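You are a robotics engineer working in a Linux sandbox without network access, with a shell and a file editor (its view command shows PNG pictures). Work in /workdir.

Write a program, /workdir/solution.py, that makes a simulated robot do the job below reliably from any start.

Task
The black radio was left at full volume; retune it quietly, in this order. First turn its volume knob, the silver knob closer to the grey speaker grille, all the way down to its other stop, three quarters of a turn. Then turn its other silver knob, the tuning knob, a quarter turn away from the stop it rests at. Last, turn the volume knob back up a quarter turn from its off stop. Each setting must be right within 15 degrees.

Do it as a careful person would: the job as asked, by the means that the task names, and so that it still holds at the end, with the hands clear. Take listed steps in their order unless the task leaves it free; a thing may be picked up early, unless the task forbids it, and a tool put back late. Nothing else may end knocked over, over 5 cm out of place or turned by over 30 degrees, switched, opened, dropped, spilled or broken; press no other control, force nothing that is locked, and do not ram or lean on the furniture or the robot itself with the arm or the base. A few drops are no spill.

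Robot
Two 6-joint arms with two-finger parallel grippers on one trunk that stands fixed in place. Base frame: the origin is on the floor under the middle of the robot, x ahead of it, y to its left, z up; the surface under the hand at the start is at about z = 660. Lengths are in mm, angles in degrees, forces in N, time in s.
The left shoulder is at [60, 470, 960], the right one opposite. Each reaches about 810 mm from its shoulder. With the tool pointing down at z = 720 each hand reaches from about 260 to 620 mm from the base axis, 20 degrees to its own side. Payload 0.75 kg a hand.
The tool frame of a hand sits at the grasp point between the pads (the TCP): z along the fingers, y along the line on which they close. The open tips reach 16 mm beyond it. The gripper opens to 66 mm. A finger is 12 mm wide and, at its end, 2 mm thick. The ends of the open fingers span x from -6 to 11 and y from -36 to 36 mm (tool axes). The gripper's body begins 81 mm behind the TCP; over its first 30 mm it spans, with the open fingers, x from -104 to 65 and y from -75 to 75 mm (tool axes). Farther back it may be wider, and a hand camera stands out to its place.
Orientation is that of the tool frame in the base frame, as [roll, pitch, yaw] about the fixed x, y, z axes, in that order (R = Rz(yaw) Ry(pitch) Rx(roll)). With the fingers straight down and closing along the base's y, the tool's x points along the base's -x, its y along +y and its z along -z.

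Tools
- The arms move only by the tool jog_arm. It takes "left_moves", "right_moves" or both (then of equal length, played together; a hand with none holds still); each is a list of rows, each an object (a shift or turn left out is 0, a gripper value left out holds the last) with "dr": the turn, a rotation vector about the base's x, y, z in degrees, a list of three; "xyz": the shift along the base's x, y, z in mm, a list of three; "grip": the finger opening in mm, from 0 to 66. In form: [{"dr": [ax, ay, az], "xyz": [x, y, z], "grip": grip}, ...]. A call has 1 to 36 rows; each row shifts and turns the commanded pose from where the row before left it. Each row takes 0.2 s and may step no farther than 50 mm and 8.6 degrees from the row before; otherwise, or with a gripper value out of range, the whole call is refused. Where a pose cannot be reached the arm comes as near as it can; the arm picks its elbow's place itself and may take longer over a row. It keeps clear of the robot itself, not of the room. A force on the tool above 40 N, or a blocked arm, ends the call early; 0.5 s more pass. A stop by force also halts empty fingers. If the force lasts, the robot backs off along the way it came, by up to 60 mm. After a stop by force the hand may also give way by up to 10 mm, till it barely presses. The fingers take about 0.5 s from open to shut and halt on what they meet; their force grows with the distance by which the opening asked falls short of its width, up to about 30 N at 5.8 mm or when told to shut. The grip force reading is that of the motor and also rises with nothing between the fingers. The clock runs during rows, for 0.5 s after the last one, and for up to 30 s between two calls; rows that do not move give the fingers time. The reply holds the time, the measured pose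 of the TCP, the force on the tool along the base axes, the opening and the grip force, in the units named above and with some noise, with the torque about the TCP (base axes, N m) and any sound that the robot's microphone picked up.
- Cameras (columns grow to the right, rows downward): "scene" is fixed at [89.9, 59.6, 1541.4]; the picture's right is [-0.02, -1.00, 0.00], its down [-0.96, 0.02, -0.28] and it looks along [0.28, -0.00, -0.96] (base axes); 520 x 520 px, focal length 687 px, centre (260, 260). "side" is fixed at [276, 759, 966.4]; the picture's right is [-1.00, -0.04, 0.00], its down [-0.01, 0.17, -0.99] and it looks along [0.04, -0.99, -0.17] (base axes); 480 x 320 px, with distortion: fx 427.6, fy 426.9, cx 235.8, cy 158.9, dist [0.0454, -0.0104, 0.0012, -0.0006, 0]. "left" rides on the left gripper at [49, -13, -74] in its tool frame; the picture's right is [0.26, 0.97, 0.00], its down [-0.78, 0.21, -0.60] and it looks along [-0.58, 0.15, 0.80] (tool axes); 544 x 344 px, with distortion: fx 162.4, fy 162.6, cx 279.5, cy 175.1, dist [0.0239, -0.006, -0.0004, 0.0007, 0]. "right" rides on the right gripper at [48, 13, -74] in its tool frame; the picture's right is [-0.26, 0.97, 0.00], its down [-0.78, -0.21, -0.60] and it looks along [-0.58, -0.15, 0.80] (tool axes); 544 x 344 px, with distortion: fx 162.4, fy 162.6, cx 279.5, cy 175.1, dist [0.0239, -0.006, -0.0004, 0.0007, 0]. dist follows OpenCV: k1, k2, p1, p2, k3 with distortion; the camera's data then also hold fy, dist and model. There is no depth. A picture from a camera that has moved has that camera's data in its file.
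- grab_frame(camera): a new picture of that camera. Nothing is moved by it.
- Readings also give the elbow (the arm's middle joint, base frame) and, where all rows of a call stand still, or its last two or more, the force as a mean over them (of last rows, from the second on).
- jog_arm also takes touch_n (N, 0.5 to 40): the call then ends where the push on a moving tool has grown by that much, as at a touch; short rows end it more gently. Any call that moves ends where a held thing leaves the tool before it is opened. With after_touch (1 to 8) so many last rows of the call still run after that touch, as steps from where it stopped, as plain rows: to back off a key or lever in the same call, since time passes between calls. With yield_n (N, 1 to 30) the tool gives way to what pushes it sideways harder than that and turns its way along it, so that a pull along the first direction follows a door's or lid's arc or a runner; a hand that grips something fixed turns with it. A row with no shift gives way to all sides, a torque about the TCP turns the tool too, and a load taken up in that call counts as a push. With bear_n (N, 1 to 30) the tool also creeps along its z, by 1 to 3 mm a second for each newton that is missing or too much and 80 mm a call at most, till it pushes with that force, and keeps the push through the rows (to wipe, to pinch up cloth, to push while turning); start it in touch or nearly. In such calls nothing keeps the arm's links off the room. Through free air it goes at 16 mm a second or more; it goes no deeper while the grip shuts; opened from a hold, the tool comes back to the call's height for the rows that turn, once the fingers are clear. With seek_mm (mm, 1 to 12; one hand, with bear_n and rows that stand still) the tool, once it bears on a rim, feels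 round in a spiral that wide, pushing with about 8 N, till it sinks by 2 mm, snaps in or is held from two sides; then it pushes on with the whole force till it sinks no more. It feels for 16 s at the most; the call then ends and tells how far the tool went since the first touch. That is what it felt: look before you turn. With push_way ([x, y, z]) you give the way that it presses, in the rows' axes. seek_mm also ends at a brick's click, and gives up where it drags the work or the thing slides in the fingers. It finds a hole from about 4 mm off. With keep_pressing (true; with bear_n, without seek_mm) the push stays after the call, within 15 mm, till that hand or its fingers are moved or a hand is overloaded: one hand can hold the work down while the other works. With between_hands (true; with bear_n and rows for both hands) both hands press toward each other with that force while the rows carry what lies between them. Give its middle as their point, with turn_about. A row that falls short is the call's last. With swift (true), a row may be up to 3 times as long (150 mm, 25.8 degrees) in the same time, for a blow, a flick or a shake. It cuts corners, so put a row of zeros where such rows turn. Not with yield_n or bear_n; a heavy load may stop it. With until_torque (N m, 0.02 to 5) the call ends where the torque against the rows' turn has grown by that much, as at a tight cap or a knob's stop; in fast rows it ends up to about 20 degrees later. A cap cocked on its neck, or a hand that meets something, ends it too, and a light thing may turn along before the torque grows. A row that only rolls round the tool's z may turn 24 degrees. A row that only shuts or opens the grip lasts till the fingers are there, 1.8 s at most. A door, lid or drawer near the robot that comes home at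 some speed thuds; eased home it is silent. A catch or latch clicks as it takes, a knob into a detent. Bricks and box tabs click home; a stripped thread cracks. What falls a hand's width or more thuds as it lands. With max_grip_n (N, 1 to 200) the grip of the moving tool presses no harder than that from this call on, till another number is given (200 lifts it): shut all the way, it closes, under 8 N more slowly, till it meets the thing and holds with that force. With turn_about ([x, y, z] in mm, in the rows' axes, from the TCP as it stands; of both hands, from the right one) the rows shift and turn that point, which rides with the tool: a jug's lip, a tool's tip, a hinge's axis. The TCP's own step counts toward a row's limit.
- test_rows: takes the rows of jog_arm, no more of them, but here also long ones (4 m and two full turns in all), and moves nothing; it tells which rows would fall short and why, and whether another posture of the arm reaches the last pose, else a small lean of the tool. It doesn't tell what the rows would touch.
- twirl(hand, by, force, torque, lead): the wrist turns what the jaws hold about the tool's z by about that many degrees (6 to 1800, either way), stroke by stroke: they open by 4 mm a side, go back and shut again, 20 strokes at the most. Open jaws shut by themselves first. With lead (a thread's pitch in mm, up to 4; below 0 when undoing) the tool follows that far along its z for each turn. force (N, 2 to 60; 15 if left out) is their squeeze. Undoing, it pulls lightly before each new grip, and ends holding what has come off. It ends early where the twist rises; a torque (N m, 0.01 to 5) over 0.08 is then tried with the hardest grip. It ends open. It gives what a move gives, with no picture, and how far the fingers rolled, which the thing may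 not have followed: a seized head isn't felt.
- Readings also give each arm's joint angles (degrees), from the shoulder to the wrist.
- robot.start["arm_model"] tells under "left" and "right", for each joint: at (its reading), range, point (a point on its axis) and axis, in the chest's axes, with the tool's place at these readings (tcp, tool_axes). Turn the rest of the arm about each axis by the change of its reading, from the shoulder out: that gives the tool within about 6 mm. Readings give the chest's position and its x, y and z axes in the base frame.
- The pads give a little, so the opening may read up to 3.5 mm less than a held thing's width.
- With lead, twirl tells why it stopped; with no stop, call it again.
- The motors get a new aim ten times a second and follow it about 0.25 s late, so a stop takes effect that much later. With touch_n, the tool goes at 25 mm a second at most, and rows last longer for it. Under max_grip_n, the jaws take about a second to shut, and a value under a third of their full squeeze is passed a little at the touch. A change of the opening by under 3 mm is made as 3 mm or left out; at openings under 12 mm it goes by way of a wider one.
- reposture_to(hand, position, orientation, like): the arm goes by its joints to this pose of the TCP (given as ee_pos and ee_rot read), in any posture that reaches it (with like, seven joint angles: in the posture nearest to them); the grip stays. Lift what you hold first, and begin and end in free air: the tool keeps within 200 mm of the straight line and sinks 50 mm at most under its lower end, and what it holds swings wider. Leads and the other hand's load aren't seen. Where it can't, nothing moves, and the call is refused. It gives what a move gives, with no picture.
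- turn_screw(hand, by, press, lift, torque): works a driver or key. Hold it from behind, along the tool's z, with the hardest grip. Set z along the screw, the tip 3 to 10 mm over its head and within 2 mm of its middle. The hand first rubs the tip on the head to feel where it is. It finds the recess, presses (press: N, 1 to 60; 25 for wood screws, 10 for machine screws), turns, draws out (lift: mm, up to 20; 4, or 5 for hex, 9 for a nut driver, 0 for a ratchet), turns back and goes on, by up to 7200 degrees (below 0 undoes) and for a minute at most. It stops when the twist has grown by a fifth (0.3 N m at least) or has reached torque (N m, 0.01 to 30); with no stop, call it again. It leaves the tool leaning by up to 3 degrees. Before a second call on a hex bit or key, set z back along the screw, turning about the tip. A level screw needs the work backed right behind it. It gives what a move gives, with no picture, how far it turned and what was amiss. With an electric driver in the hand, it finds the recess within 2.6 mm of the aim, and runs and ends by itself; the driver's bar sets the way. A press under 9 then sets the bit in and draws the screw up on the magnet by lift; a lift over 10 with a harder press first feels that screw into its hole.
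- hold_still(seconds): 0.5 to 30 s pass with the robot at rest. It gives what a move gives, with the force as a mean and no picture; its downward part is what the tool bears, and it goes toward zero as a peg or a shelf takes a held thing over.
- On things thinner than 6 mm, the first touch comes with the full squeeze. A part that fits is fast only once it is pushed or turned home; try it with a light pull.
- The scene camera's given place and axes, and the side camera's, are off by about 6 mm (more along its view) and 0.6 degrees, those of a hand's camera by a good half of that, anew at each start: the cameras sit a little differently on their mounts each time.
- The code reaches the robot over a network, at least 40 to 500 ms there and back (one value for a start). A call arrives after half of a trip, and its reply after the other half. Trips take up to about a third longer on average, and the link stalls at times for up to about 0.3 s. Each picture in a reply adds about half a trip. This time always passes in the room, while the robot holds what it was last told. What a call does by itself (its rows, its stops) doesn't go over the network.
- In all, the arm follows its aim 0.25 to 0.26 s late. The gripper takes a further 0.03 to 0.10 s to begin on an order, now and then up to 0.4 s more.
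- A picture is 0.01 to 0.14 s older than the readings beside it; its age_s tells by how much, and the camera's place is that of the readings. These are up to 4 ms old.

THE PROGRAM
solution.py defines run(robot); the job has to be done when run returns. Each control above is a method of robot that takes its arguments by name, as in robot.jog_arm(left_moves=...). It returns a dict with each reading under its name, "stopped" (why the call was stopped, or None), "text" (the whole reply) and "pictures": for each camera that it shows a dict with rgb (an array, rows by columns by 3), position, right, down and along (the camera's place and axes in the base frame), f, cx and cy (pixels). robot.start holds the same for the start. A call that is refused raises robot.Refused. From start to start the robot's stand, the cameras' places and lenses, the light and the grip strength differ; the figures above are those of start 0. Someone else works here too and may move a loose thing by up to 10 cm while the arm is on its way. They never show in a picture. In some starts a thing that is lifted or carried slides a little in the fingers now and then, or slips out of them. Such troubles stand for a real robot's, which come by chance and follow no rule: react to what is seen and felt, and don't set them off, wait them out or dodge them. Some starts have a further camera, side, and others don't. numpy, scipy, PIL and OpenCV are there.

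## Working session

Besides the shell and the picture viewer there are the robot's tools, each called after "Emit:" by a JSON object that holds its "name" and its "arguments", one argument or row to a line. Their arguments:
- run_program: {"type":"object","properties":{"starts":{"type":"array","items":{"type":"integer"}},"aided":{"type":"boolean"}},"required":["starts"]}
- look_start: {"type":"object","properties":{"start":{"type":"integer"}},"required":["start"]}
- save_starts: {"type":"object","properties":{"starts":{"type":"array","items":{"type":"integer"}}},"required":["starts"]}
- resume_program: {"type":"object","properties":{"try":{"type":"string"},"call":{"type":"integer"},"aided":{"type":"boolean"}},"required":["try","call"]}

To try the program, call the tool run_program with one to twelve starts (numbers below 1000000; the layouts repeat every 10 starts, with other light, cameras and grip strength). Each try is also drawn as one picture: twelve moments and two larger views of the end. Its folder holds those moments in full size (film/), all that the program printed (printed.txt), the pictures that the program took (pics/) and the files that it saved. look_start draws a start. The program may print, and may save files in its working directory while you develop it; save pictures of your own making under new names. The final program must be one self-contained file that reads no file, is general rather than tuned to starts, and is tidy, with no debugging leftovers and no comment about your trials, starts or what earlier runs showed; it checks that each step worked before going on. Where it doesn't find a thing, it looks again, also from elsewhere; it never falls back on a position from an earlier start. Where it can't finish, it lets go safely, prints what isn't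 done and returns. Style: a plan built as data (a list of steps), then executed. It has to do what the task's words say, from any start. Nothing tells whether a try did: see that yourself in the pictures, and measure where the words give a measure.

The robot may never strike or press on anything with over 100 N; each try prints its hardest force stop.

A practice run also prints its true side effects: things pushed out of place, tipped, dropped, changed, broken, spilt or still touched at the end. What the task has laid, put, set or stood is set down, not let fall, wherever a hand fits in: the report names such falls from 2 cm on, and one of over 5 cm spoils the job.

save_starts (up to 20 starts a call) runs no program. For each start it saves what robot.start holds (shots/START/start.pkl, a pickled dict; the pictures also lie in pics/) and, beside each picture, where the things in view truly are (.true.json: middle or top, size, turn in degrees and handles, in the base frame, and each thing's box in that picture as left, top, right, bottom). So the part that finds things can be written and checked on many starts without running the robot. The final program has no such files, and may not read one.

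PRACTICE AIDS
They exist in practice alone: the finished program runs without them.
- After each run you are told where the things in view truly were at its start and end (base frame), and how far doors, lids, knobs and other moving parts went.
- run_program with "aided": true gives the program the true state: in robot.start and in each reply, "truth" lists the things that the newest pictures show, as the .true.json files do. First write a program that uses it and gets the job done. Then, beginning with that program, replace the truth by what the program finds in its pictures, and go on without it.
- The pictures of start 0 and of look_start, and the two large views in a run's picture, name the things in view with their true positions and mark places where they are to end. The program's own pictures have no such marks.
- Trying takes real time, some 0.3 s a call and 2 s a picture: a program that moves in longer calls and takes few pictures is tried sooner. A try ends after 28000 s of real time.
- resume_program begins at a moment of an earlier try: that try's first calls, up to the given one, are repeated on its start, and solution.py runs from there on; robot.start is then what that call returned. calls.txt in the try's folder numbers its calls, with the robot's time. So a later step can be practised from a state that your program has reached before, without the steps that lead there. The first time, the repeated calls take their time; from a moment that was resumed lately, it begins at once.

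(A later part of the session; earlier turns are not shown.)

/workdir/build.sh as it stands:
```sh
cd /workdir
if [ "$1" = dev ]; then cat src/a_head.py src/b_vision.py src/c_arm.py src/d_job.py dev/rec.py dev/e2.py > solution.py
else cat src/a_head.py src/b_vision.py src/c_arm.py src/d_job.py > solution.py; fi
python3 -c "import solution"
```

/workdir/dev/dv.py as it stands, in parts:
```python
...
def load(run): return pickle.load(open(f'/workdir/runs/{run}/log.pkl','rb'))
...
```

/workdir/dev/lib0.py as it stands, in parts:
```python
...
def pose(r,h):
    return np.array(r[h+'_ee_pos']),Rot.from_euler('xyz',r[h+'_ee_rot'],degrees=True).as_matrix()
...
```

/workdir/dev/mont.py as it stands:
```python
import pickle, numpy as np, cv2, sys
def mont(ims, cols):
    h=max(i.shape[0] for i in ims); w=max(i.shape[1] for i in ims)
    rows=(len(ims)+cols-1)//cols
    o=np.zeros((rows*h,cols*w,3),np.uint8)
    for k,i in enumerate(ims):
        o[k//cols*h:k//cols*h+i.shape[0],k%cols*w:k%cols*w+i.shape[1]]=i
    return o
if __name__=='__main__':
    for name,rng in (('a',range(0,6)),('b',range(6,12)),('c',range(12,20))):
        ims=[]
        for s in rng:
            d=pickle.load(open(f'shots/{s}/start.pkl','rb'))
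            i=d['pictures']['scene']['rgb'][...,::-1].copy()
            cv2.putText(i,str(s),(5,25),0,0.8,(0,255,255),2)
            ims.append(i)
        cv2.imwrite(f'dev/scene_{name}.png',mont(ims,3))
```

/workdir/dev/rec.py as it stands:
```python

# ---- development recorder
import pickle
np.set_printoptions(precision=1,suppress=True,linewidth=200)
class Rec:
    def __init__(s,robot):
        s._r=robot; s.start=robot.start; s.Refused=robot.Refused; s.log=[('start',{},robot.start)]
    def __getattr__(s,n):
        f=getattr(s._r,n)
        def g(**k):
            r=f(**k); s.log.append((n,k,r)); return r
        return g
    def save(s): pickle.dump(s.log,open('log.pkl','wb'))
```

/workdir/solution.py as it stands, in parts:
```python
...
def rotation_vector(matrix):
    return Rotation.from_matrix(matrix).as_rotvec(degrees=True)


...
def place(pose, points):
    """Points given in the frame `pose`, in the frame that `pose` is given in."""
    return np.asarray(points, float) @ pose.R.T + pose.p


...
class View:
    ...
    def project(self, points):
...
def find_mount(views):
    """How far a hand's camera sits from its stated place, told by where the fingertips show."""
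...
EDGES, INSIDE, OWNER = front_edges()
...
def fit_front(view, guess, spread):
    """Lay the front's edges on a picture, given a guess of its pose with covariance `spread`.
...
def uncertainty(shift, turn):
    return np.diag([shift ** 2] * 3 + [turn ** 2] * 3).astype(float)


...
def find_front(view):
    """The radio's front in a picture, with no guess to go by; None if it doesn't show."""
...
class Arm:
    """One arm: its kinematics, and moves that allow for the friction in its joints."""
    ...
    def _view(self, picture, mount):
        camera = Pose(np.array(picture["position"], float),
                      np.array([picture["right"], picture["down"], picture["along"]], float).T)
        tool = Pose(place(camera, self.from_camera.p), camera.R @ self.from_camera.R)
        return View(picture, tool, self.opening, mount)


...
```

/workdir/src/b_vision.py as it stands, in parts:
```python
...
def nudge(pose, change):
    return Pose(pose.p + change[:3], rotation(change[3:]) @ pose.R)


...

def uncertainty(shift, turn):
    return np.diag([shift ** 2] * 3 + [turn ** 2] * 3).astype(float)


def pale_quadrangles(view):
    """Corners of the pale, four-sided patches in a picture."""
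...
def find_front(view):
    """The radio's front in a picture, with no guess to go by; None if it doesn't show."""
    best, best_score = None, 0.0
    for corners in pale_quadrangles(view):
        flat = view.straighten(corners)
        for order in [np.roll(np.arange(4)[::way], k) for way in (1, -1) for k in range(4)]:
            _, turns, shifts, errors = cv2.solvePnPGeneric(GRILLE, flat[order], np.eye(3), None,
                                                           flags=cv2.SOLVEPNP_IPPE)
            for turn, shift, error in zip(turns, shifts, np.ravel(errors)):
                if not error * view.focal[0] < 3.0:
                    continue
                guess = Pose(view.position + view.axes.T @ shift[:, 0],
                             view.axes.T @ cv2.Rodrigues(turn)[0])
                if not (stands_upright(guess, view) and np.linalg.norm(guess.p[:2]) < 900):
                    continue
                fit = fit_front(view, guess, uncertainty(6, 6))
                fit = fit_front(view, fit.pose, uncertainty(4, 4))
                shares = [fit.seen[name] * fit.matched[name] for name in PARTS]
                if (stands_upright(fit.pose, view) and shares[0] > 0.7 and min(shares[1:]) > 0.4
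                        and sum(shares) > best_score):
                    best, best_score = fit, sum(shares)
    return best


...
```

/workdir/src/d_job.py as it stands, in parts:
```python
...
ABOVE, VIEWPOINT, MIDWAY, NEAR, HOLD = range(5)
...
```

```bash
cd /workdir && sed -n 400,800p solution.py
```

```text
        return True

    @staticmethod
    def rows_between(start, end, stride=30.0, swing=6.0):
        shift, turn = end.p - start.p, rotation_vector(end.R @ start.R.T)
        count = int(np.ceil(max(np.linalg.norm(shift) / stride, np.linalg.norm(turn) / swing, 1)))
        return [{"xyz": (shift / count).tolist(), "dr": (turn / count).tolist()}] * count

    def travel(self, goal):
        """Go through free air, to within a centimetre or so."""
        rows = self.rows_between(self.command, goal)
        if not all(self.jog(rows[i:i + 36]) for i in range(0, len(rows), 36)):
            raise Trouble(f"the {self.hand} arm was stopped on its way")

    def settle(self, goal, tries, within=1.5):
        """Bring the read pose to a goal nearby, first taking up each joint's slack."""
        for attempt in range(tries):
            turn_left = np.linalg.norm(rotation_vector(goal.R @ self.pose.R.T))
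            if np.linalg.norm(goal.p - self.pose.p) < within and turn_left < 1.5:
                break
            wanted = self.inverse(goal, self.joints)
            aimed = self.inverse(self.command, self.joints)
            if wanted is None or aimed is None:
                raise Trouble(f"the {self.hand} arm can't reach")
            change = wanted - self.joints
            take_up = (np.sign(change) * SLACK - self.lag) * (np.abs(change) > 0.04) * 0.85 ** attempt
            taut, end = (self.forward(aimed + take_up + share * change)[0] for share in (0, 1))
            rows = (self.rows_between(self.command, taut)
                    + self.rows_between(taut, end, stride=8.0, swing=5.0) + [{}])
            if not self.jog(rows, take_up + change):
                raise Trouble(f"the {self.hand} arm was stopped")

    def roll(self, angle):
        """Turn the last joint alone."""
        count = int(abs(angle) / 7.0) + 1
        row = {"dr": (self.command.R[:, 2] * angle / count).tolist()}
        if not self.jog([row] * count + [{}]):
            raise Trouble(f"the {self.hand} wrist was stopped")

    def grip(self, opening, **options):
        self.jog([{"grip": opening}], **options)

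    def look(self, calibrate=False):
        """A new view.  With `calibrate` it also helps to tell where the camera sits."""
        picture = self.robot.grab_frame(camera=self.hand)["pictures"][self.hand]
        if calibrate:
            self.samples.append(self._view(picture, np.zeros(3)))
            self.mount = find_mount(self.samples)
        return self._view(picture, self.mount)

    def _view(self, picture, mount):
        camera = Pose(np.array(picture["position"], float),
                      np.array([picture["right"], picture["down"], picture["along"]], float).T)
        tool = Pose(place(camera, self.from_camera.p), camera.R @ self.from_camera.R)
        return View(picture, tool, self.opening, mount)


# ---------------------------------------------------------------------------------- holding

STROKE = 44.0           # the longest roll of one stroke
WIDE, OPEN = 66.0, 38.0
SQUEEZE = 10.0          # N
PINCH_DEPTH = 9.0       # how far behind a knob's face the fingertips cross its axis
TIPS = np.array([0.0, 0.0, 18.0])       # that crossing, in the tool frame
WRIST = np.array([0.0, 0.0, -200.0])
BODY = np.vstack([grid([-30, 30], [-75, 75], [-81]), grid([65], [-30, 30], [-74])])
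STAND_EDGE = np.array([176.0, 833.0])   # x and z of the front edge of the robot's stand
REACHING = np.array([62.0, 58.0, 85.0, -95.0, 48.0, 145.0])     # an arm's posture at a knob
JOINT_MARGIN = np.array([5.0, 3.0, 12.0, 5.0, 5.0, 4.0])

# The way in to a knob: offsets from the hold in the radio's frame, each with an added tilt.
WAY_IN = [((-60, 0, 175), 35), ((-55, 0, 70), 10), ((-35, 0, 30), 3), ((-16, 0, 8), 0),
          ((0, 0, 0), 0)]
ABOVE, VIEWPOINT, MIDWAY, NEAR, HOLD = range(5)

Grasp = namedtuple("Grasp", "knob tilt lean")


def station(radio, grasp, stage, roll=0.0, aside=(0, 0, 0)):
    """The tool's pose at one stage of the way in."""
    offset, steeper = WAY_IN[stage]
    R = tool_axes(grasp.tilt + steeper, grasp.lean, roll)
    p = KNOBS[grasp.knob] + [PINCH_DEPTH, 0, 0] - R @ TIPS + offset + aside
    return Pose(place(radio, p), radio.R @ R)


def next_stroke(angle):
    """The first of the equal strokes that make up a turn."""
    return angle / (int(abs(angle) / STROKE) + 1)


def has_room(arm, radio, grasp):
    """Whether the joints, the table and the robot's stand leave room for a grasp."""
    joints = REACHING
    lowest, highest = arm.limits[:, 0] + JOINT_MARGIN, arm.limits[:, 1] - JOINT_MARGIN
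    stages = [(stage, 0.0) for stage in range(HOLD)] + [(HOLD, -STROKE / 2), (HOLD, STROKE / 2)]
    for stage, roll in stages:
        pose = station(radio, grasp, stage, roll)
        joints = arm.inverse(pose, joints)
        if joints is None or np.any(joints < lowest) or np.any(joints > highest):
            return False
        over_table = (place(pose, BODY) - radio.p) @ radio.R[:, 2] + KNOB_HEIGHT
        from_stand = np.linalg.norm(np.maximum(place(pose, WRIST)[[0, 2]] - STAND_EDGE, 0))
        if over_table.min() < 15 or from_stand < 58:
            return False
    return True


def choose_grasp(arm, radio, knob, least_tilt):
    """The flattest grasp of a knob that an arm has room for; None if there is none."""
    for tilt in range(least_tilt, 57, 3):
        for lean in (0, -5, -10, -15, -20, -25, 10, 20):
            grasp = Grasp(knob, tilt, lean * arm.side)
            if has_room(arm, radio, grasp):
                return grasp
    return None


# ---------------------------------------------------------------------------------- the job

FULL_RANGE = 270.0      # of a knob, from stop to stop
AIM, TOLERANCE = 5.0, 10.0
PAST_STOP = 10.0        # the lightly gripping fingers roll on by this much at a stop

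# Places for the hands, all of them above the radio's handle.
SAFE_HEIGHT, LOOKING_HEIGHT = 965.0, 905.0
PARKED = {"left": (330, 380, 960), "right": (330, -380, 960)}
READY = {"left": (330, 200, 950), "right": (330, -200, 950)}
# Each as x, y and tilt.  Together they take in the part of the table that the hand reaches.
LOOKOUTS = {
    "left": [(340, 40, 42), (300, 100, 60), (260, 40, 42), (420, 70, 42), (340, -20, 42)],
    "right": [(340, 100, 42), (300, 100, 60), (260, 100, 42), (380, 40, 42), (380, -50, 42)],
}
# Steps aside from the viewpoint, for a pointer that doesn't show from there.
ASIDES = [(0, 0, 0), (0, 35, 0), (15, 0, -25), (-10, 0, 25), (0, -30, 15)]


class Job:
    """What is known of the radio, and the steps of the plan.

    A knob's setting is how far it is turned from its stop: for the volume from the off stop,
    for the tuning from the one that it rested at.
    """

    def __init__(self, robot):
        self.arms = {hand: Arm(robot, hand) for hand in SIDE}
        self.arm = None                 # the arm at work; the other one is parked
        self.radio = None               # the newest fit, in the frame of that arm's readings
        self.seen_from, self.lost = None, True
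        self.grasp, self.stage, self.least_tilt = None, None, 24
        self.stop, self.way = {}, {}    # each pointer's angle at that stop, and the way from it

    # The steps.

    def lift_hands(self):
        for arm in self.arms.values():
            arm.travel(pose_at((*arm.pose.p[:2], SAFE_HEIGHT)))

    def find_radio(self):
        arms = sorted(self.arms.values(), key=lambda arm: arm is not self.arm)
        if not any(self.search(arm) for arm in arms):
            raise Trouble("the radio was not found")

    def read_knobs(self):
        """The volume rests at its clockwise stop; the tuning pointer tells at which it rests."""
        self.aim_at("volume")
        volume, tuning = self.inspect("volume"), self.inspect("tuning")
        self.stop = {"volume": volume - FULL_RANGE, "tuning": tuning}
        at_low_stop = abs(wrap(tuning - self.stop["volume"])) < abs(wrap(tuning - volume))
        self.way = {"volume": 1.0, "tuning": 1.0 if at_low_stop else -1.0}

    def set_knob(self, knob, goal):
        """Turn a knob to a setting, and see that it stands there."""
        self.aim_at(knob)
        for _ in range(6):
            now = self.setting(knob, self.inspect(knob))
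            if abs(now - goal) <= AIM:
                return
            self.turn(knob, now, -PAST_STOP if goal == 0 else goal)
        self.confirm({knob: goal})

    def confirm(self, goals):
        for knob, goal in goals.items():
            self.aim_at(knob)
            now = self.setting(knob, self.inspect(knob))
            if abs(now - goal) > TOLERANCE:
                raise Trouble(f"the {knob} knob stands at {now:.0f} degrees, not at {goal}")

    def withdraw(self):
        """Let go, and leave by the way that the hand came."""
        if self.stage == HOLD:
            self.let_go()
        if self.stage is not None:
            self.back_to(ABOVE)
        self.stage = None
        if self.arm:
            self.arm.travel(pose_at(READY[self.arm.hand]))

    def start_afresh(self):
        """After trouble the radio has to be found anew, and the hand comes in a little steeper."""
        self.lost, self.least_tilt = True, min(self.least_tilt + 3, 33)

    # Finding the radio and keeping track of it.

    def search(self, arm):
        """Put an arm to work and look for the radio's front from one place after another."""
        self.withdraw()
        if arm is not self.arm:
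            for other in self.arms.values():
                if other is not arm:
                    other.travel(pose_at(PARKED[other.hand]))
            self.arm = arm
            arm.travel(pose_at(READY[arm.hand]))
            arm.look(calibrate=True)
        arm.grip(WIDE)
        for x, y, tilt in LOOKOUTS[arm.hand]:
            arm.travel(pose_at((x, y, LOOKING_HEIGHT), tilt))
            fit = find_front(arm.look(calibrate=True))
            if fit:
                self.radio, self.seen_from, self.lost = fit, arm.pose, False
                return True
        return False

    def track(self, knob):
        """Fit the radio in a new picture.  Gives a knob's pointer, or None if that doesn't show."""
        view = self.arm.look()
        shift = np.linalg.norm(view.tool.p - self.seen_from.p)
        turn = np.linalg.norm(rotation_vector(view.tool.R @ self.seen_from.R.T))
        spread = self.radio.spread + uncertainty(min(1.5 + 0.04 * (shift + turn), 6.0),
                                                 min(1.0 + 0.01 * shift + 0.03 * turn, 3.0))
        fit = fit_front(view, fit_front(view, self.radio.pose, spread).pose, spread)
        needed = 0.55 if self.stage >= NEAR else 0.7    # the fingers shade what is near them
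        if fit.matched["all"] < needed or fit.matched[self.grasp.knob] < 0.3:
            raise Trouble("the radio is not where it was seen last")
        self.radio, self.seen_from = fit, view.tool
        return read_pointer(view, fit.pose, knob)

    def inspect(self, knob):
        """Read a pointer from a little way off, where the fingers leave it in the light."""
        self.back_to(MIDWAY)
        for aside in ASIDES:
            self.go(VIEWPOINT, aside=np.array(aside) * [1, self.arm.side, 1])
            angle = self.track(knob)
            if angle is not None:
                return angle
        raise Trouble(f"the pointer of the {knob} knob can't be made out")

    def setting(self, knob, angle):
        middle = FULL_RANGE / 2
        return middle + wrap(self.way[knob] * (angle - self.stop[knob]) - middle)

    # Getting to a knob and turning it.

    def aim_at(self, knob):
        """Choose the hand and the grasp for a knob, and bring that hand before the radio."""
        if self.lost:
            self.find_radio()
        grasps = {arm: choose_grasp(arm, self.radio.pose, knob, self.least_tilt)
                  for arm in self.arms.values()}
        able = [arm for arm in grasps if grasps[arm]]
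        if not able:
            raise Trouble(f"the {knob} knob is out of reach")
        best = min(able, key=lambda arm: grasps[arm].tilt + 10 * (arm is not self.arm))
        if best is not self.arm:
            if not self.search(best):
                raise Trouble(f"the {best.hand} hand's camera doesn't find the radio")
            grasps[best] = choose_grasp(best, self.radio.pose, knob, self.least_tilt) or grasps[best]
        self.grasp = grasps[best]
        if self.stage is None:
            self.go(ABOVE)
            self.track(knob)
            self.let_go()

    def go(self, stage, roll=0.0, aside=(0, 0, 0), tries=3):
        goal = station(self.radio.pose, self.grasp, stage, roll, aside)
        self.stage = stage
        if stage <= VIEWPOINT:
            self.arm.travel(goal)
        else:
            self.arm.settle(goal, tries)

    def back_to(self, stage):
        while self.stage > stage:
            self.go(self.stage - 1, tries=1)

    def line_up(self, stage, roll):
        """Go to a stage of the way in till a picture agrees.  Gives the pointer, as `track` does."""
        for allowed in (2.5, 2.5, 3.0, 3.5, 4.0):
            self.go(stage, roll)
            angle = self.track(self.grasp.knob)
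            goal = station(self.radio.pose, self.grasp, stage, roll)
            miss = (place(self.arm.pose, TIPS) - place(goal, TIPS)) @ self.radio.pose.R
            if np.abs(miss).max() < allowed * (1 if stage >= NEAR else 3):
                return angle
        raise Trouble("the fingers can't be lined up with the knob")

    def turn(self, knob, now, goal):
        """Work a knob to a setting, by its pointer where that shows and else by the hand's roll."""
        way = self.way[knob]
        for stage in (MIDWAY, NEAR, HOLD):
            self.line_up(stage, -way * next_stroke(goal - now) / 2)
        for _ in range(12):
            stroke = next_stroke(goal - now)
            self.pinch_and_roll(way * stroke)
            if stroke == goal - now:
                return
            now += stroke
            roll = -way * next_stroke(goal - now) / 2
            wanted = station(self.radio.pose, self.grasp, HOLD, roll)
            self.arm.roll(rotation_vector(self.arm.pose.R.T @ wanted.R)[2])
            angle = self.line_up(HOLD, roll)
            if angle is not None and abs(self.setting(knob, angle) - now) < STROKE + TOLERANCE:
                now = self.setting(knob, angle)
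        raise Trouble(f"the {knob} knob doesn't follow the fingers")

    def pinch_and_roll(self, angle):
        self.arm.grip(0, max_grip_n=SQUEEZE)
        if abs(self.arm.opening - 2 * KNOB_RADIUS) > 5:
            raise Trouble("the fingers have missed the knob")
        self.arm.roll(angle)
        self.let_go()

    def let_go(self):
        for _ in range(3):
            self.arm.grip(OPEN)
            if self.arm.opening > OPEN - 4:
                return
        raise Trouble("the fingers don't open")


Step = namedtuple("Step", "what action arguments")

PLAN = [
    Step("lift the hands", Job.lift_hands, ()),
    Step("find the radio", Job.find_radio, ()),
    Step("read both knobs", Job.read_knobs, ()),
    Step("turn the volume down to its stop", Job.set_knob, ("volume", 0)),
    Step("turn the tuning knob a quarter turn", Job.set_knob, ("tuning", 90)),
    Step("turn the volume up a quarter turn", Job.set_knob, ("volume", 90)),
    Step("check both settings", Job.confirm, ({"volume": 90, "tuning": 90},)),
    Step("take the hand away", Job.withdraw, ()),
]


def carry_out(job, step, troubles, tries=4):
    """Do a step, afresh after any trouble; False if it can't be done."""
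    for _ in range(tries):
        try:
            step.action(job, *step.arguments)
            return True
        except troubles as trouble:
            print(f"{step.what}: {trouble}")
            job.start_afresh()
    return False


def run(robot):
    job, troubles = Job(robot), (Trouble, robot.Refused)
    for number, step in enumerate(PLAN):
        if not carry_out(job, step, troubles):
            carry_out(job, PLAN[-1], troubles)
            print("Not done:", "; ".join(left.what for left in PLAN[number:-1] or PLAN[-1:]))
            return
    print("Done: the radio is retuned and its volume is a quarter turn up.")
```

```bash
cd /workdir && ls runs/012_start9048 runs/012_start9048/pics && cat runs/012_start9048/printed.txt && head -30 runs/012_start9048/calls.txt | cut -c1-250 && cat dev/dv.py
```

```text
runs/012_start9048:
calls.txt
film
film.png
pics
printed.txt
solution.py

runs/012_start9048/pics:
000_left.json
000_left.png
000_right.json
000_right.png
000_scene.json
000_scene.png
000_side.json
000_side.png
006_left.json
006_left.png
009_left.json
009_left.png
012_left.json
012_left.png
017_left.json
017_left.png
019_left.json
019_left.png
023_left.json
023_left.png
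025_left.json
025_left.png
027_left.json
027_left.png
033_left.json
033_left.png
036_left.json
036_left.png
041_left.json
041_left.png
045_left.json
045_left.png
054_left.json
054_left.png
064_left.json
064_left.png
072_left.json
072_left.png
083_left.json
083_left.png
093_left.json
093_left.png
102_left.json
102_left.png
111_left.json
111_left.png
113_left.json
113_left.png
118_left.json
118_left.png
121_left.json
121_left.png
125_left.json
125_left.png
132_left.json
132_left.png
138_left.json
138_left.png
146_left.json
146_left.png
149_left.json
149_left.png
153_left.json
153_left.png
155_left.json
155_left.png
163_left.json
163_left.png
165_left.json
165_left.png
170_left.json
170_left.png
173_left.json
173_left.png
176_left.json
176_left.png
180_left.json
180_left.png
189_left.json
189_left.png
194_left.json
194_left.png
202_left.json
202_left.png
205_left.json
205_left.png
210_left.json
210_left.png
212_left.json
212_left.png
216_left.json
216_left.png
224_left.json
224_left.png
226_left.json
226_left.png
228_left.json
228_left.png
read both knobs: the radio is not where it was seen last
Done: the radio is retuned and its volume is a quarter turn up.
1 0.9 s jog_arm
2 2.2 s jog_arm
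3 4.5 s jog_arm
4 5.8 s jog_arm
5 6.0 s grab_frame
6 7.6 s jog_arm
7 10.2 s jog_arm
8 10.3 s grab_frame
9 13.5 s jog_arm
10 13.7 s grab_frame
11 16.2 s jog_arm
12 17.1 s jog_arm
13 19.7 s jog_arm
14 19.9 s grab_frame
15 23.2 s jog_arm
16 23.4 s grab_frame
17 24.9 s jog_arm
18 26.4 s jog_arm
19 26.6 s grab_frame
20 28.0 s jog_arm
21 28.2 s grab_frame
22 29.8 s jog_arm
23 30.0 s grab_frame
24 32.9 s jog_arm
25 34.6 s jog_arm
26 36.1 s jog_arm
27 36.3 s grab_frame
28 38.6 s jog_arm
29 39.9 s jog_arm
30 40.1 s grab_frame
import pickle,sys,numpy as np,cv2
from mont import mont
np.set_printoptions(precision=2,suppress=True,linewidth=200)
src=''.join(open('/workdir/src/'+f).read() for f in('a_head.py','b_vision.py','c_arm.py'))
exec(src)
def load(run): return pickle.load(open(f'/workdir/runs/{run}/log.pkl','rb'))
def rpose(r,h): return Pose(np.array(r[h+'_ee_pos']),Rotation.from_euler('xyz',r[h+'_ee_rot'],degrees=True).as_matrix())
def shots(run,h='left'):
    L=load(run);out=[];last=L[0][2]
    out.append((last['pictures'][h],rpose(last,h),last[h+'_gripper_width'],last.get('truth')))
    for n,k,r in L[1:]:
        if h+'_ee_pos' in r: last=r
        if n=='pic': last=r['read']
        if h in r.get('pictures',{}): out.append((r['pictures'][h],rpose(last,h),last[h+'_gripper_width'],r.get('truth')))
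    return out
def draw(v,pose,box=None,sc=2,txt=''):
    i=(255*(v.rgb[...,::-1]/255.)**0.6).astype(np.uint8)
    if box is None: box=(0,0,544,344)
    x0,y0,x1,y1=box
    i=cv2.resize(i[y0:y1,x0:x1],None,fx=sc,fy=sc,interpolation=cv2.INTER_CUBIC)
    if pose is not None:
        u=v.project(place(pose,EDGES[0]));ok=v.shows(u)
        for q,o in zip(u,ok): cv2.circle(i,tuple(((q-[x0,y0]+.5)*sc).astype(int)),0,(0,255,255) if o else (0,0,255),-1)
    cv2.putText(i,txt,(2,12),0,.4,(255,255,255))
    return i
```

```bash
cd /workdir && cat > dev/r9048.py <<'EOF'
import sys,json,pickle,numpy as np,cv2
sys.path.insert(0,'/workdir'); sys.path.insert(0,'/workdir/dev')
from solution import *
from mont import mont
from PIL import Image
np.set_printoptions(precision=2,suppress=True,linewidth=200)
st=pickle.load(open('shots/9048/start.pkl','rb'))
class R: start=st
arm=Arm(R,'left')
def pic(n,run='012_start9048'):
    j=json.load(open(f'runs/{run}/pics/{n:03d}_left.json'))
    j['rgb']=np.array(Image.open(f'runs/{run}/pics/{n:03d}_left.png').convert('RGB'))
    return j
print({k:v for k,v in pic(6).items() if k!='rgb'})
def look(n,cal=False):
    p=pic(n)
    if cal:
        arm.samples.append(arm._view(p,np.zeros(3))); arm.mount=find_mount(arm.samples)
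    return arm._view(p,arm.mount)
def draw(v,pose,txt='',sc=2):
    i=(255*(v.rgb[...,::-1]/255.)**0.6).astype(np.uint8)
    i=cv2.resize(i,None,fx=sc,fy=sc,interpolation=cv2.INTER_CUBIC)
    for ps,c in pose:
        u=v.project(place(ps,EDGES[0]))
        for q in u: cv2.circle(i,tuple(((q+.5)*sc).astype(int)),1,c,-1)
    cv2.putText(i,txt,(2,12),0,.4,(255,255,255))
    return i
arm.opening=66
look(6,1); v9=look(9,1); print('mount',arm.mount)
f=find_front(v9); print(f.pose.p,rotation_vector(f.pose.R),f.seen,f.matched,np.sqrt(np.diag(f.spread)))
v=look(12)
shift=np.linalg.norm(v.tool.p-v9.tool.p); turn=np.linalg.norm(rotation_vector(v.tool.R@v9.tool.R.T))
spread=f.spread+uncertainty(min(1.5+0.04*(shift+turn),6.0),min(1+0.01*shift+0.03*turn,3.0))
print(shift,turn,np.sqrt(np.diag(spread)))
g=fit_front(v,fit_front(v,f.pose,spread).pose,spread)
print(g.pose.p,rotation_vector(g.pose.R),g.seen,g.matched)
h=find_front(v)
if h: print('find',h.pose.p,rotation_vector(h.pose.R),h.seen,h.matched)
ims=[draw(v9,[(f.pose,(0,255,255))],'9'),draw(v,[(f.pose,(0,0,255)),(g.pose,(0,255,255))]+([(h.pose,(0,255,0))] if h else []),'12')]
cv2.imwrite('dev/r9048.png',np.vstack(ims))
EOF
python3 dev/r9048.py
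```

```text
{'position': [284.6, 186.8, 1020.2], 'right': [-0.2559, 0.9667, 0.0117], 'down': [0.7797, 0.1992, 0.5938], 'along': [0.5716, 0.1611, -0.8045], 'f': 162.4, 'cx': 279.5, 'cy': 175.1, 'fy': 162.6, 'dist': [0.0239, -0.006, -0.0004, 0.0007, 0], 'model': 'radial', 'age_s': 0.053}
mount [ 1.6 -4.2 -0. ]
[529.13  55.17 720.26] [ 4.49 -3.11  0.82] {'grille': np.float64(1.0), 'volume': np.float64(1.0), 'tuning': np.float64(1.0), 'all': np.float64(1.0)} {'grille': np.float64(0.75), 'volume': np.float64(0.8888888888888888), 'tuning': np.float64(0.4722222222222222), 'all': np.float64(0.7202380952380952)} [1.79 0.43 1.29 0.37 0.66 0.54]
116.11472632644963 13.868438950613141 [6.26 6.02 6.14 2.6  2.66 2.63]
[520.84  63.09 714.37] [ 3.52 -0.03  0.18] {'grille': np.float64(1.0), 'volume': np.float64(1.0), 'tuning': np.float64(1.0), 'all': np.float64(1.0)} {'grille': np.float64(0.8020833333333334), 'volume': np.float64(0.6388888888888888), 'tuning': np.float64(0.25), 'all': np.float64(0.6488095238095238)}
find [512.29  60.61 719.41] [ 3.51 -0.17 -2.03] {'grille': np.float64(1.0), 'volume': np.float64(1.0), 'tuning': np.float64(1.0), 'all': np.float64(1.0)} {'grille': np.float64(1.0), 'volume': np.float64(0.8055555555555556), 'tuning': np.float64(0.8611111111111112), 'all': np.float64(0.9285714285714286)}
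```

View /workdir/dev/r9048.png

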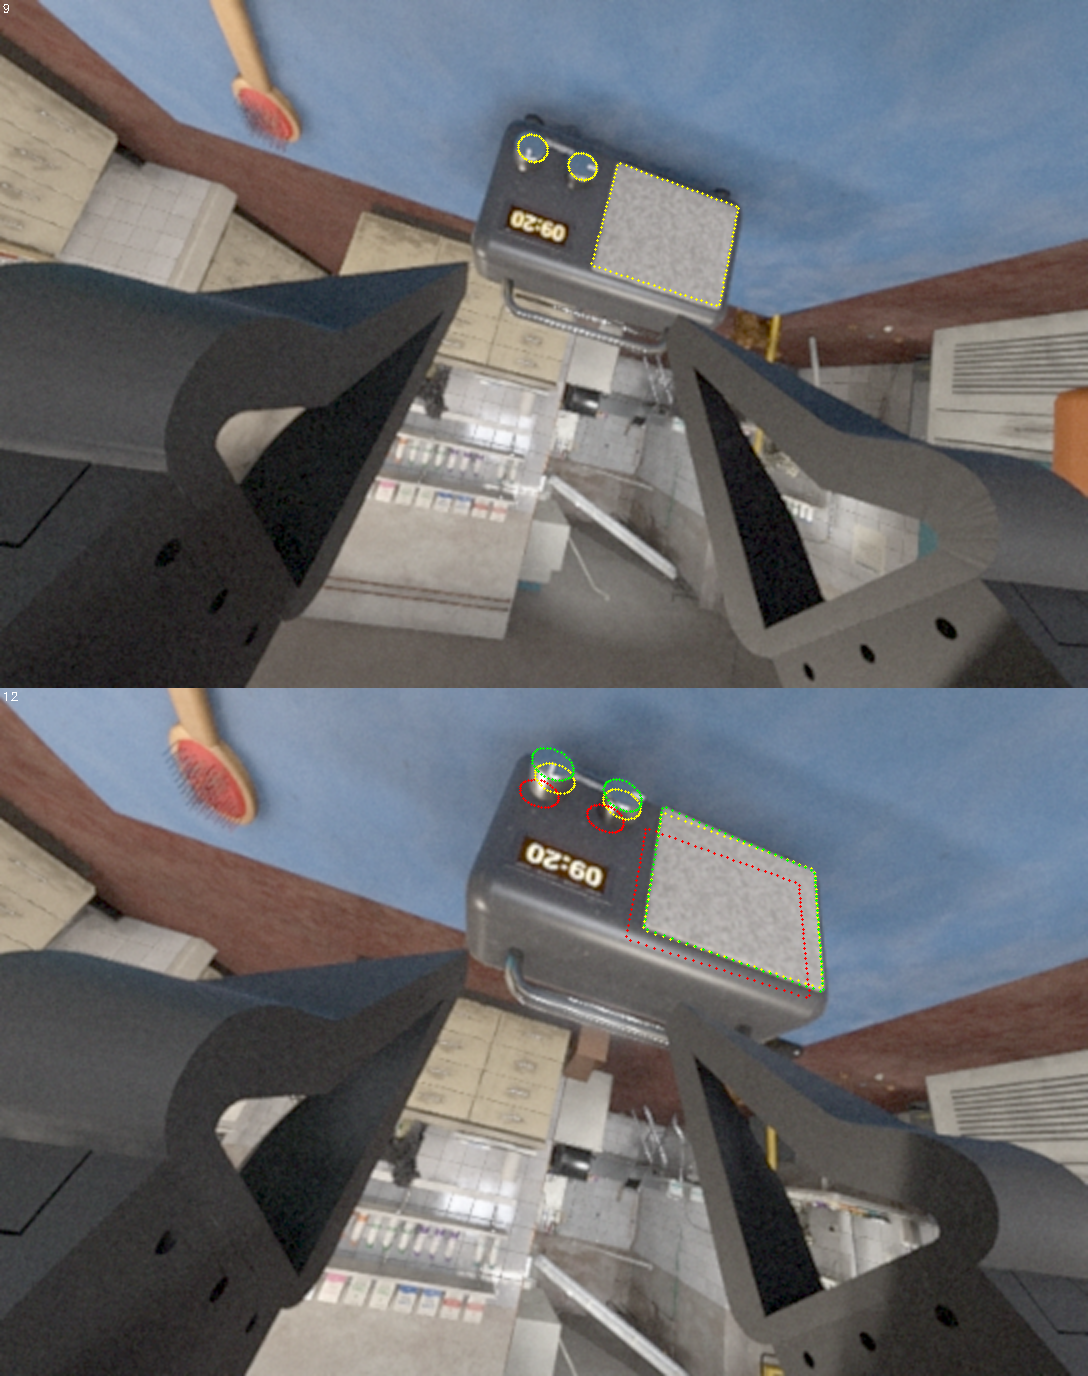

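```bash
cd /workdir && cat >> dev/r9048.py <<'EOF'
print('---')
g=f
for k in range(6):
    g=fit_front(v9,g.pose,uncertainty(6,6)); print(g.pose.p,rotation_vector(g.pose.R),{k:round(float(x),2) for k,x in g.matched.items()})
rng=np.random.default_rng(0)
res=[]
for k in range(30):
    g=fit_front(v9,nudge(f.pose,rng.normal(0,1,6)*[8,3,5,2,3,3]),uncertainty(6,6)); g=fit_front(v9,g.pose,uncertainty(4,4))
    res.append((g.matched['all'],g.pose.p,rotation_vector(g.pose.R)))
for r in sorted(res,key=lambda r:-r[0])[:8]: print(round(r[0],2),r[1],r[2])
for c in pale_quadrangles(v9): print(c.ravel())
EOF
python3 dev/r9048.py | sed -n '/---/,$p'; ls runs | grep -E '^(008|012)' | tr '\n' ' '; ls shots | tr '\n' ' '
```

```text
---
[518.79  53.62 727.55] [ 3.2  -1.64 -1.74] {'grille': 1.0, 'volume': 0.89, 'tuning': 0.92, 'all': 0.96}
[518.15  53.53 727.97] [ 3.06 -1.65 -1.94] {'grille': 1.0, 'volume': 0.89, 'tuning': 0.92, 'all': 0.96}
[518.1   53.53 728.  ] [ 3.05 -1.65 -1.95] {'grille': 1.0, 'volume': 0.89, 'tuning': 0.92, 'all': 0.96}
[518.1   53.53 728.01] [ 3.05 -1.65 -1.95] {'grille': 1.0, 'volume': 0.89, 'tuning': 0.92, 'all': 0.96}
[518.1   53.53 728.01] [ 3.05 -1.65 -1.95] {'grille': 1.0, 'volume': 0.89, 'tuning': 0.92, 'all': 0.96}
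[518.1   53.53 728.01] [ 3.05 -1.65 -1.95] {'grille': 1.0, 'volume': 0.89, 'tuning': 0.92, 'all': 0.96}
0.96 [518.19  53.54 727.95] [ 3.07 -1.65 -1.93]
0.96 [518.27  53.55 727.89] [ 3.09 -1.65 -1.9 ]
0.96 [518.11  53.53 728.  ] [ 3.06 -1.65 -1.95]
0.96 [518.22  53.54 727.93] [ 3.08 -1.64 -1.92]
0.96 [518.24  53.54 727.91] [ 3.08 -1.65 -1.91]
0.96 [518.16  53.54 727.97] [ 3.07 -1.64 -1.94]
0.96 [518.17  53.54 727.96] [ 3.07 -1.65 -1.93]
0.96 [518.36  53.56 727.83] [ 3.11 -1.64 -1.87]
[541. 193. 463. 191. 432. 160. 541. 154.]
[541. 155. 541. 193. 464. 191. 467. 163.]
[251. 100. 285. 109. 286. 124. 249. 115.]
[316. 249. 327. 259. 338. 281. 310. 260.]
[168. 305. 185. 292. 253. 310. 246. 318.]
[238. 125. 334. 187. 356. 284. 176. 289.]
[310.  35. 232. 108.  23.   2. 296.   2.]
[172. 133. 184. 114. 218. 124. 218. 129.]
[ 52.  90.  85.  86. 116. 100. 108. 112.]
[251. 123. 309.  83. 367. 104. 358. 154.]
[ 4. 41. 54. 72. 47. 90.  2. 75.]
[137.  75.  88.  59.  24.   2. 115.   2.]
[114. 102. 108. 112.  63.  94.  96.  89.]
[269. 129. 309.  84. 367. 106. 358. 153.]
[308.  93. 365. 106. 358. 152. 299. 134.]
[264. 200. 263. 226. 234. 218. 233. 200.]
008_start21 008_start22 008_start23 008_start24 008_start25 008_start26 008_start27 008_start28 008_start29 008_start30 008_start31 008_start32 012_start10049 012_start1040 012_start123457 012_start2041 012_start3042 012_start4043 012_start5044 012_start6045 012_start7046 012_start777773 012_start8047 012_start9048 0 1 10 11 12 13 14 15 16 17 18 19 2 3 4 5 6 7 8 9 9048 
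```

```bash
cd /workdir && python3 - <<'EOF'
s=open('src/b_vision.py').read()
old="""                fit = fit_front(view, guess, uncertainty(6, 6))
                fit = fit_front(view, fit.pose, uncertainty(4, 4))
"""
new="""                fit = fit_till_still(view, guess, uncertainty(6, 6))
"""
assert old in s
s=s.replace(old,new)
old="""def uncertainty(shift, turn):"""
new='''def fit_till_still(view, guess, spread):
    """Fit again and again, for a guess that may be far off."""
    for _ in range(6):
        fit = fit_front(view, guess, spread)
        if np.linalg.norm(fit.pose.p - guess.p) < 0.7:
            break
        guess = fit.pose
    return fit


def uncertainty(shift, turn):'''
assert old in s
s=s.replace(old,new)
open('src/b_vision.py','w').write(s)
EOF
sh build.sh
cat > dev/cmp_above.py <<'EOF'
import sys,json,pickle,glob,time,os,numpy as np,cv2
sys.path.insert(0,'/workdir'); sys.path.insert(0,'/workdir/dev')
import solution as N, final_1 as O
from PIL import Image
np.set_printoptions(precision=1,suppress=True,linewidth=200)
st=pickle.load(open('shots/9048/start.pkl','rb'))
class R: start=st
def pic(f):
    j=json.load(open(f)); j['rgb']=np.array(Image.open(f[:-4]+'png').convert('RGB')); return j
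def one(run):
    fs=sorted(glob.glob(run+'/pics/*_left.json'))
    arm=N.Arm(R,'left'); arm.opening=66
    arm.samples=[arm._view(pic(f),np.zeros(3)) for f in fs[:3]]
    arm.mount=N.find_mount(arm.samples)
    a,b=(arm._view(pic(f),arm.mount) for f in fs[2:4])
    out=os.path.basename(run).ljust(16)
    for M in (O,N):
        t=time.process_time(); f=M.find_front(a); t=time.process_time()-t
        if f is None: out+=' | none'; continue
        shift=np.linalg.norm(b.tool.p-a.tool.p); turn=np.linalg.norm(M.rotation_vector(b.tool.R@a.tool.R.T))
        sp=f.spread+M.uncertainty(min(1.5+0.04*(shift+turn),6.0),min(1+0.01*shift+0.03*turn,3.0))
        g=M.fit_front(b,M.fit_front(b,f.pose,sp).pose,sp)
        h=N.fit_till_still(b,f.pose,sp)
        out+=f" | {t:.1f}s look {f.matched['all']:.2f} above {g.matched['all']:.2f} {g.matched['volume']:.2f} still {h.matched['all']:.2f} {h.matched['volume']:.2f} d {g.pose.p-f.pose.p}"
    return out
from multiprocessing import Pool
cv2.setNumThreads(1)
with Pool(4) as p:
    for o in p.imap(one,sorted(glob.glob('runs/008_*')+glob.glob('runs/012_*'))): print(o)
EOF
OMP_NUM_THREADS=1 python3 dev/cmp_above.py
```

```text
008_start21      | 1.1s look 0.96 above 0.96 0.97 still 0.96 0.97 d [-4.8  3.  -3.8] | 2.0s look 0.96 above 0.96 0.97 still 0.96 0.97 d [-4.7  3.  -3.8]
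008_start22      | 0.5s look 0.96 above 0.97 0.97 still 0.97 0.97 d [2.5 1.6 2.6] | 0.4s look 0.96 above 0.97 0.97 still 0.97 0.97 d [2.5 1.6 2.6]
008_start23      | 1.2s look 0.95 above 0.96 1.00 still 0.96 1.00 d [-5.2 -2.5 -2.5] | 2.4s look 0.95 above 0.96 1.00 still 0.96 1.00 d [-5.2 -2.5 -2.5]
008_start24      | 0.4s look 0.96 above 0.95 1.00 still 0.95 1.00 d [-1.4  7.1 -3.6] | 0.4s look 0.96 above 0.95 1.00 still 0.95 1.00 d [-1.4  7.1 -3.7]
008_start25      | 0.5s look 0.97 above 0.95 0.97 still 0.95 0.97 d [5.  2.2 3.8] | 0.5s look 0.97 above 0.95 0.97 still 0.95 0.97 d [5.  2.2 3.8]
008_start26      | none | none
008_start27      | 0.4s look 0.95 above 0.96 0.97 still 0.96 0.97 d [9.4 5.1 4.5] | 0.5s look 0.95 above 0.96 0.97 still 0.96 0.97 d [9.4 5.1 4.5]
008_start28      | 1.6s look 0.97 above 0.96 1.00 still 0.96 1.00 d [-4.  -5.5  2.5] | 2.5s look 0.97 above 0.96 1.00 still 0.96 1.00 d [-3.9 -5.5  2.5]
008_start29      | none | none
008_start30      | 0.7s look 0.95 above 0.96 0.97 still 0.96 0.97 d [-3.3 -1.1 -1.5] | 1.0s look 0.95 above 0.96 0.97 still 0.96 0.97 d [-3.3 -1.1 -1.5]
008_start31      | 1.1s look 0.96 above 0.95 1.00 still 0.95 1.00 d [-3.7  3.2 -3.7] | 0.9s look 0.96 above 0.95 1.00 still 0.95 1.00 d [-3.7  3.2 -3.7]
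008_start32      | 1.2s look 0.96 above 0.95 0.97 still 0.95 0.97 d [2.5 2.7 2.2] | 1.3s look 0.96 above 0.95 0.97 still 0.95 0.97 d [2.5 2.7 2.2]
012_start10049   | 0.8s look 0.96 above 0.91 0.81 still 0.91 0.81 d [9.8 7.6 3.2] | 0.7s look 0.96 above 0.91 0.81 still 0.91 0.81 d [9.8 7.6 3.2]
012_start1040    | 0.7s look 0.96 above 0.93 0.81 still 0.93 0.81 d [-1.1  3.6 -2.4] | 0.7s look 0.96 above 0.93 0.81 still 0.93 0.81 d [-1.1  3.6 -2.4]
012_start123457  | 0.7s look 0.95 above 0.93 0.81 still 0.93 0.81 d [  9.  -10.5  14.6] | 1.4s look 0.95 above 0.93 0.81 still 0.93 0.81 d [  9.  -10.5  14.6]
012_start2041    | 0.8s look 0.96 above 0.90 0.72 still 0.90 0.72 d [ 1.5  9.1 -2.7] | 1.6s look 0.96 above 0.90 0.72 still 0.90 0.72 d [ 1.5  9.1 -2.8]
012_start3042    | 0.9s look 0.97 above 0.90 0.75 still 0.90 0.75 d [ 2.9 -1.5  4.2] | 0.9s look 0.97 above 0.90 0.75 still 0.90 0.75 d [ 2.9 -1.5  4.2]
012_start4043    | 0.4s look 0.95 above 0.90 0.78 still 0.90 0.78 d [ 1.3  7.9 -2.4] | 0.4s look 0.95 above 0.90 0.78 still 0.90 0.78 d [ 1.3  7.9 -2.4]
012_start5044    | 0.9s look 0.96 above 0.92 0.81 still 0.92 0.81 d [ 6.3 11.6  1.6] | 1.6s look 0.96 above 0.92 0.81 still 0.92 0.81 d [ 6.4 11.7  1.5]
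012_start6045    | 1.2s look 0.96 above 0.93 0.83 still 0.93 0.83 d [  2.4 -15.4  10.8] | 2.2s look 0.96 above 0.93 0.83 still 0.93 0.83 d [  2.5 -15.4  10.8]
012_start7046    | 0.4s look 0.97 above 0.91 0.81 still 0.91 0.81 d [ 0.   1.1 -1.2] | 0.4s look 0.97 above 0.91 0.81 still 0.91 0.81 d [ 0.   1.1 -1.2]
012_start777773  | 0.4s look 0.96 above 0.92 0.81 still 0.92 0.81 d [ 1.9  8.5 -3.3] | 0.6s look 0.96 above 0.92 0.81 still 0.92 0.81 d [ 1.9  8.5 -3.3]
012_start8047    | 0.9s look 0.98 above 0.90 0.72 still 0.90 0.72 d [ 10.3 -10.6  16.3] | 1.7s look 0.98 above 0.90 0.72 still 0.90 0.72 d [ 10.4 -10.5  16.2]
012_start9048    | 0.4s look 0.72 above 0.65 0.64 still 0.93 0.81 d [-8.3  7.9 -5.9] | 0.8s look 0.96 above 0.93 0.81 still 0.93 0.81 d [-5.8  7.1 -8.6]
```

```bash
cd /workdir && python3 - <<'EOF'
s=open('src/d_job.py').read()
old="""        fit = fit_front(view, fit_front(view, self.radio.pose, spread).pose, spread)
"""
new="""        first_fit = fit_till_still if self.stage == ABOVE else fit_front
        fit = fit_front(view, first_fit(view, self.radio.pose, spread).pose, spread)
"""
assert old in s
open('src/d_job.py','w').write(s.replace(old,new))
EOF
sh build.sh; diff dev/final_1.py solution.py; for r in 008_start26 008_start29; do ls runs/$r/pics | grep -v json | head -12 | tr '\n' ' '; echo; head -16 runs/$r/calls.txt | cut -c1-60 | tr '\n' ';'; echo; done
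python3 - <<'EOF'
import cv2,glob,numpy as np
rows=[]
for r in ('008_start26','008_start29'):
    fs=sorted(glob.glob(f'/workdir/runs/{r}/pics/*_left.png'))[2:5]
    rows.append(np.hstack([cv2.imread(f) for f in fs]))
cv2.imwrite('/workdir/dev/t.png',np.vstack(rows))
EOF
```

```text
251a252,261
> def fit_till_still(view, guess, spread):
>     """Fit again and again, for a guess that may be far off."""
>     for _ in range(6):
>         fit = fit_front(view, guess, spread)
>         if np.linalg.norm(fit.pose.p - guess.p) < 0.7:
>             break
>         guess = fit.pose
>     return fit
> 
> 
296,297c306
<                 fit = fit_front(view, guess, uncertainty(6, 6))
<                 fit = fit_front(view, fit.pose, uncertainty(4, 4))
---
>                 fit = fit_till_still(view, guess, uncertainty(6, 6))
630c639,640
<         fit = fit_front(view, fit_front(view, self.radio.pose, spread).pose, spread)
---
>         first_fit = fit_till_still if self.stage == ABOVE else fit_front
>         fit = fit_front(view, first_fit(view, self.radio.pose, spread).pose, spread)
000_left.png 000_right.png 000_scene.png 000_side.png 006_left.png 009_left.png 011_left.png 016_left.png 018_left.png 021_left.png 026_left.png 029_left.png 
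1 1.4 s jog_arm;2 2.7 s jog_arm;3 5.3 s jog_arm;4 7.3 s jog_arm;5 7.4 s grab_frame;6 10.3 s jog_arm;7 10.5 s grab_frame;8 13.8 s jog_arm;9 13.9 s grab_frame;10 17.7 s jog_arm;11 18.8 s jog_arm;12 20.0 s jog_arm;13 20.1 s grab_frame;14 21.4 s jog_arm;15 21.6 s grab_frame;16 23.1 s jog_arm;
000_left.png 000_right.png 000_scene.png 000_side.png 006_left.png 008_left.png 011_left.png 016_left.png 018_left.png 020_left.png 025_left.png 030_left.png 
1 1.3 s jog_arm;2 2.8 s jog_arm;3 4.9 s jog_arm;4 6.2 s jog_arm;5 6.5 s grab_frame;6 9.4 s jog_arm;7 9.7 s grab_frame;8 13.9 s jog_arm;9 14.1 s grab_frame;10 17.6 s jog_arm;11 18.8 s jog_arm;12 20.1 s jog_arm;13 20.3 s grab_frame;14 21.7 s jog_arm;15 22.0 s grab_frame;16 24.0 s jog_arm;
```

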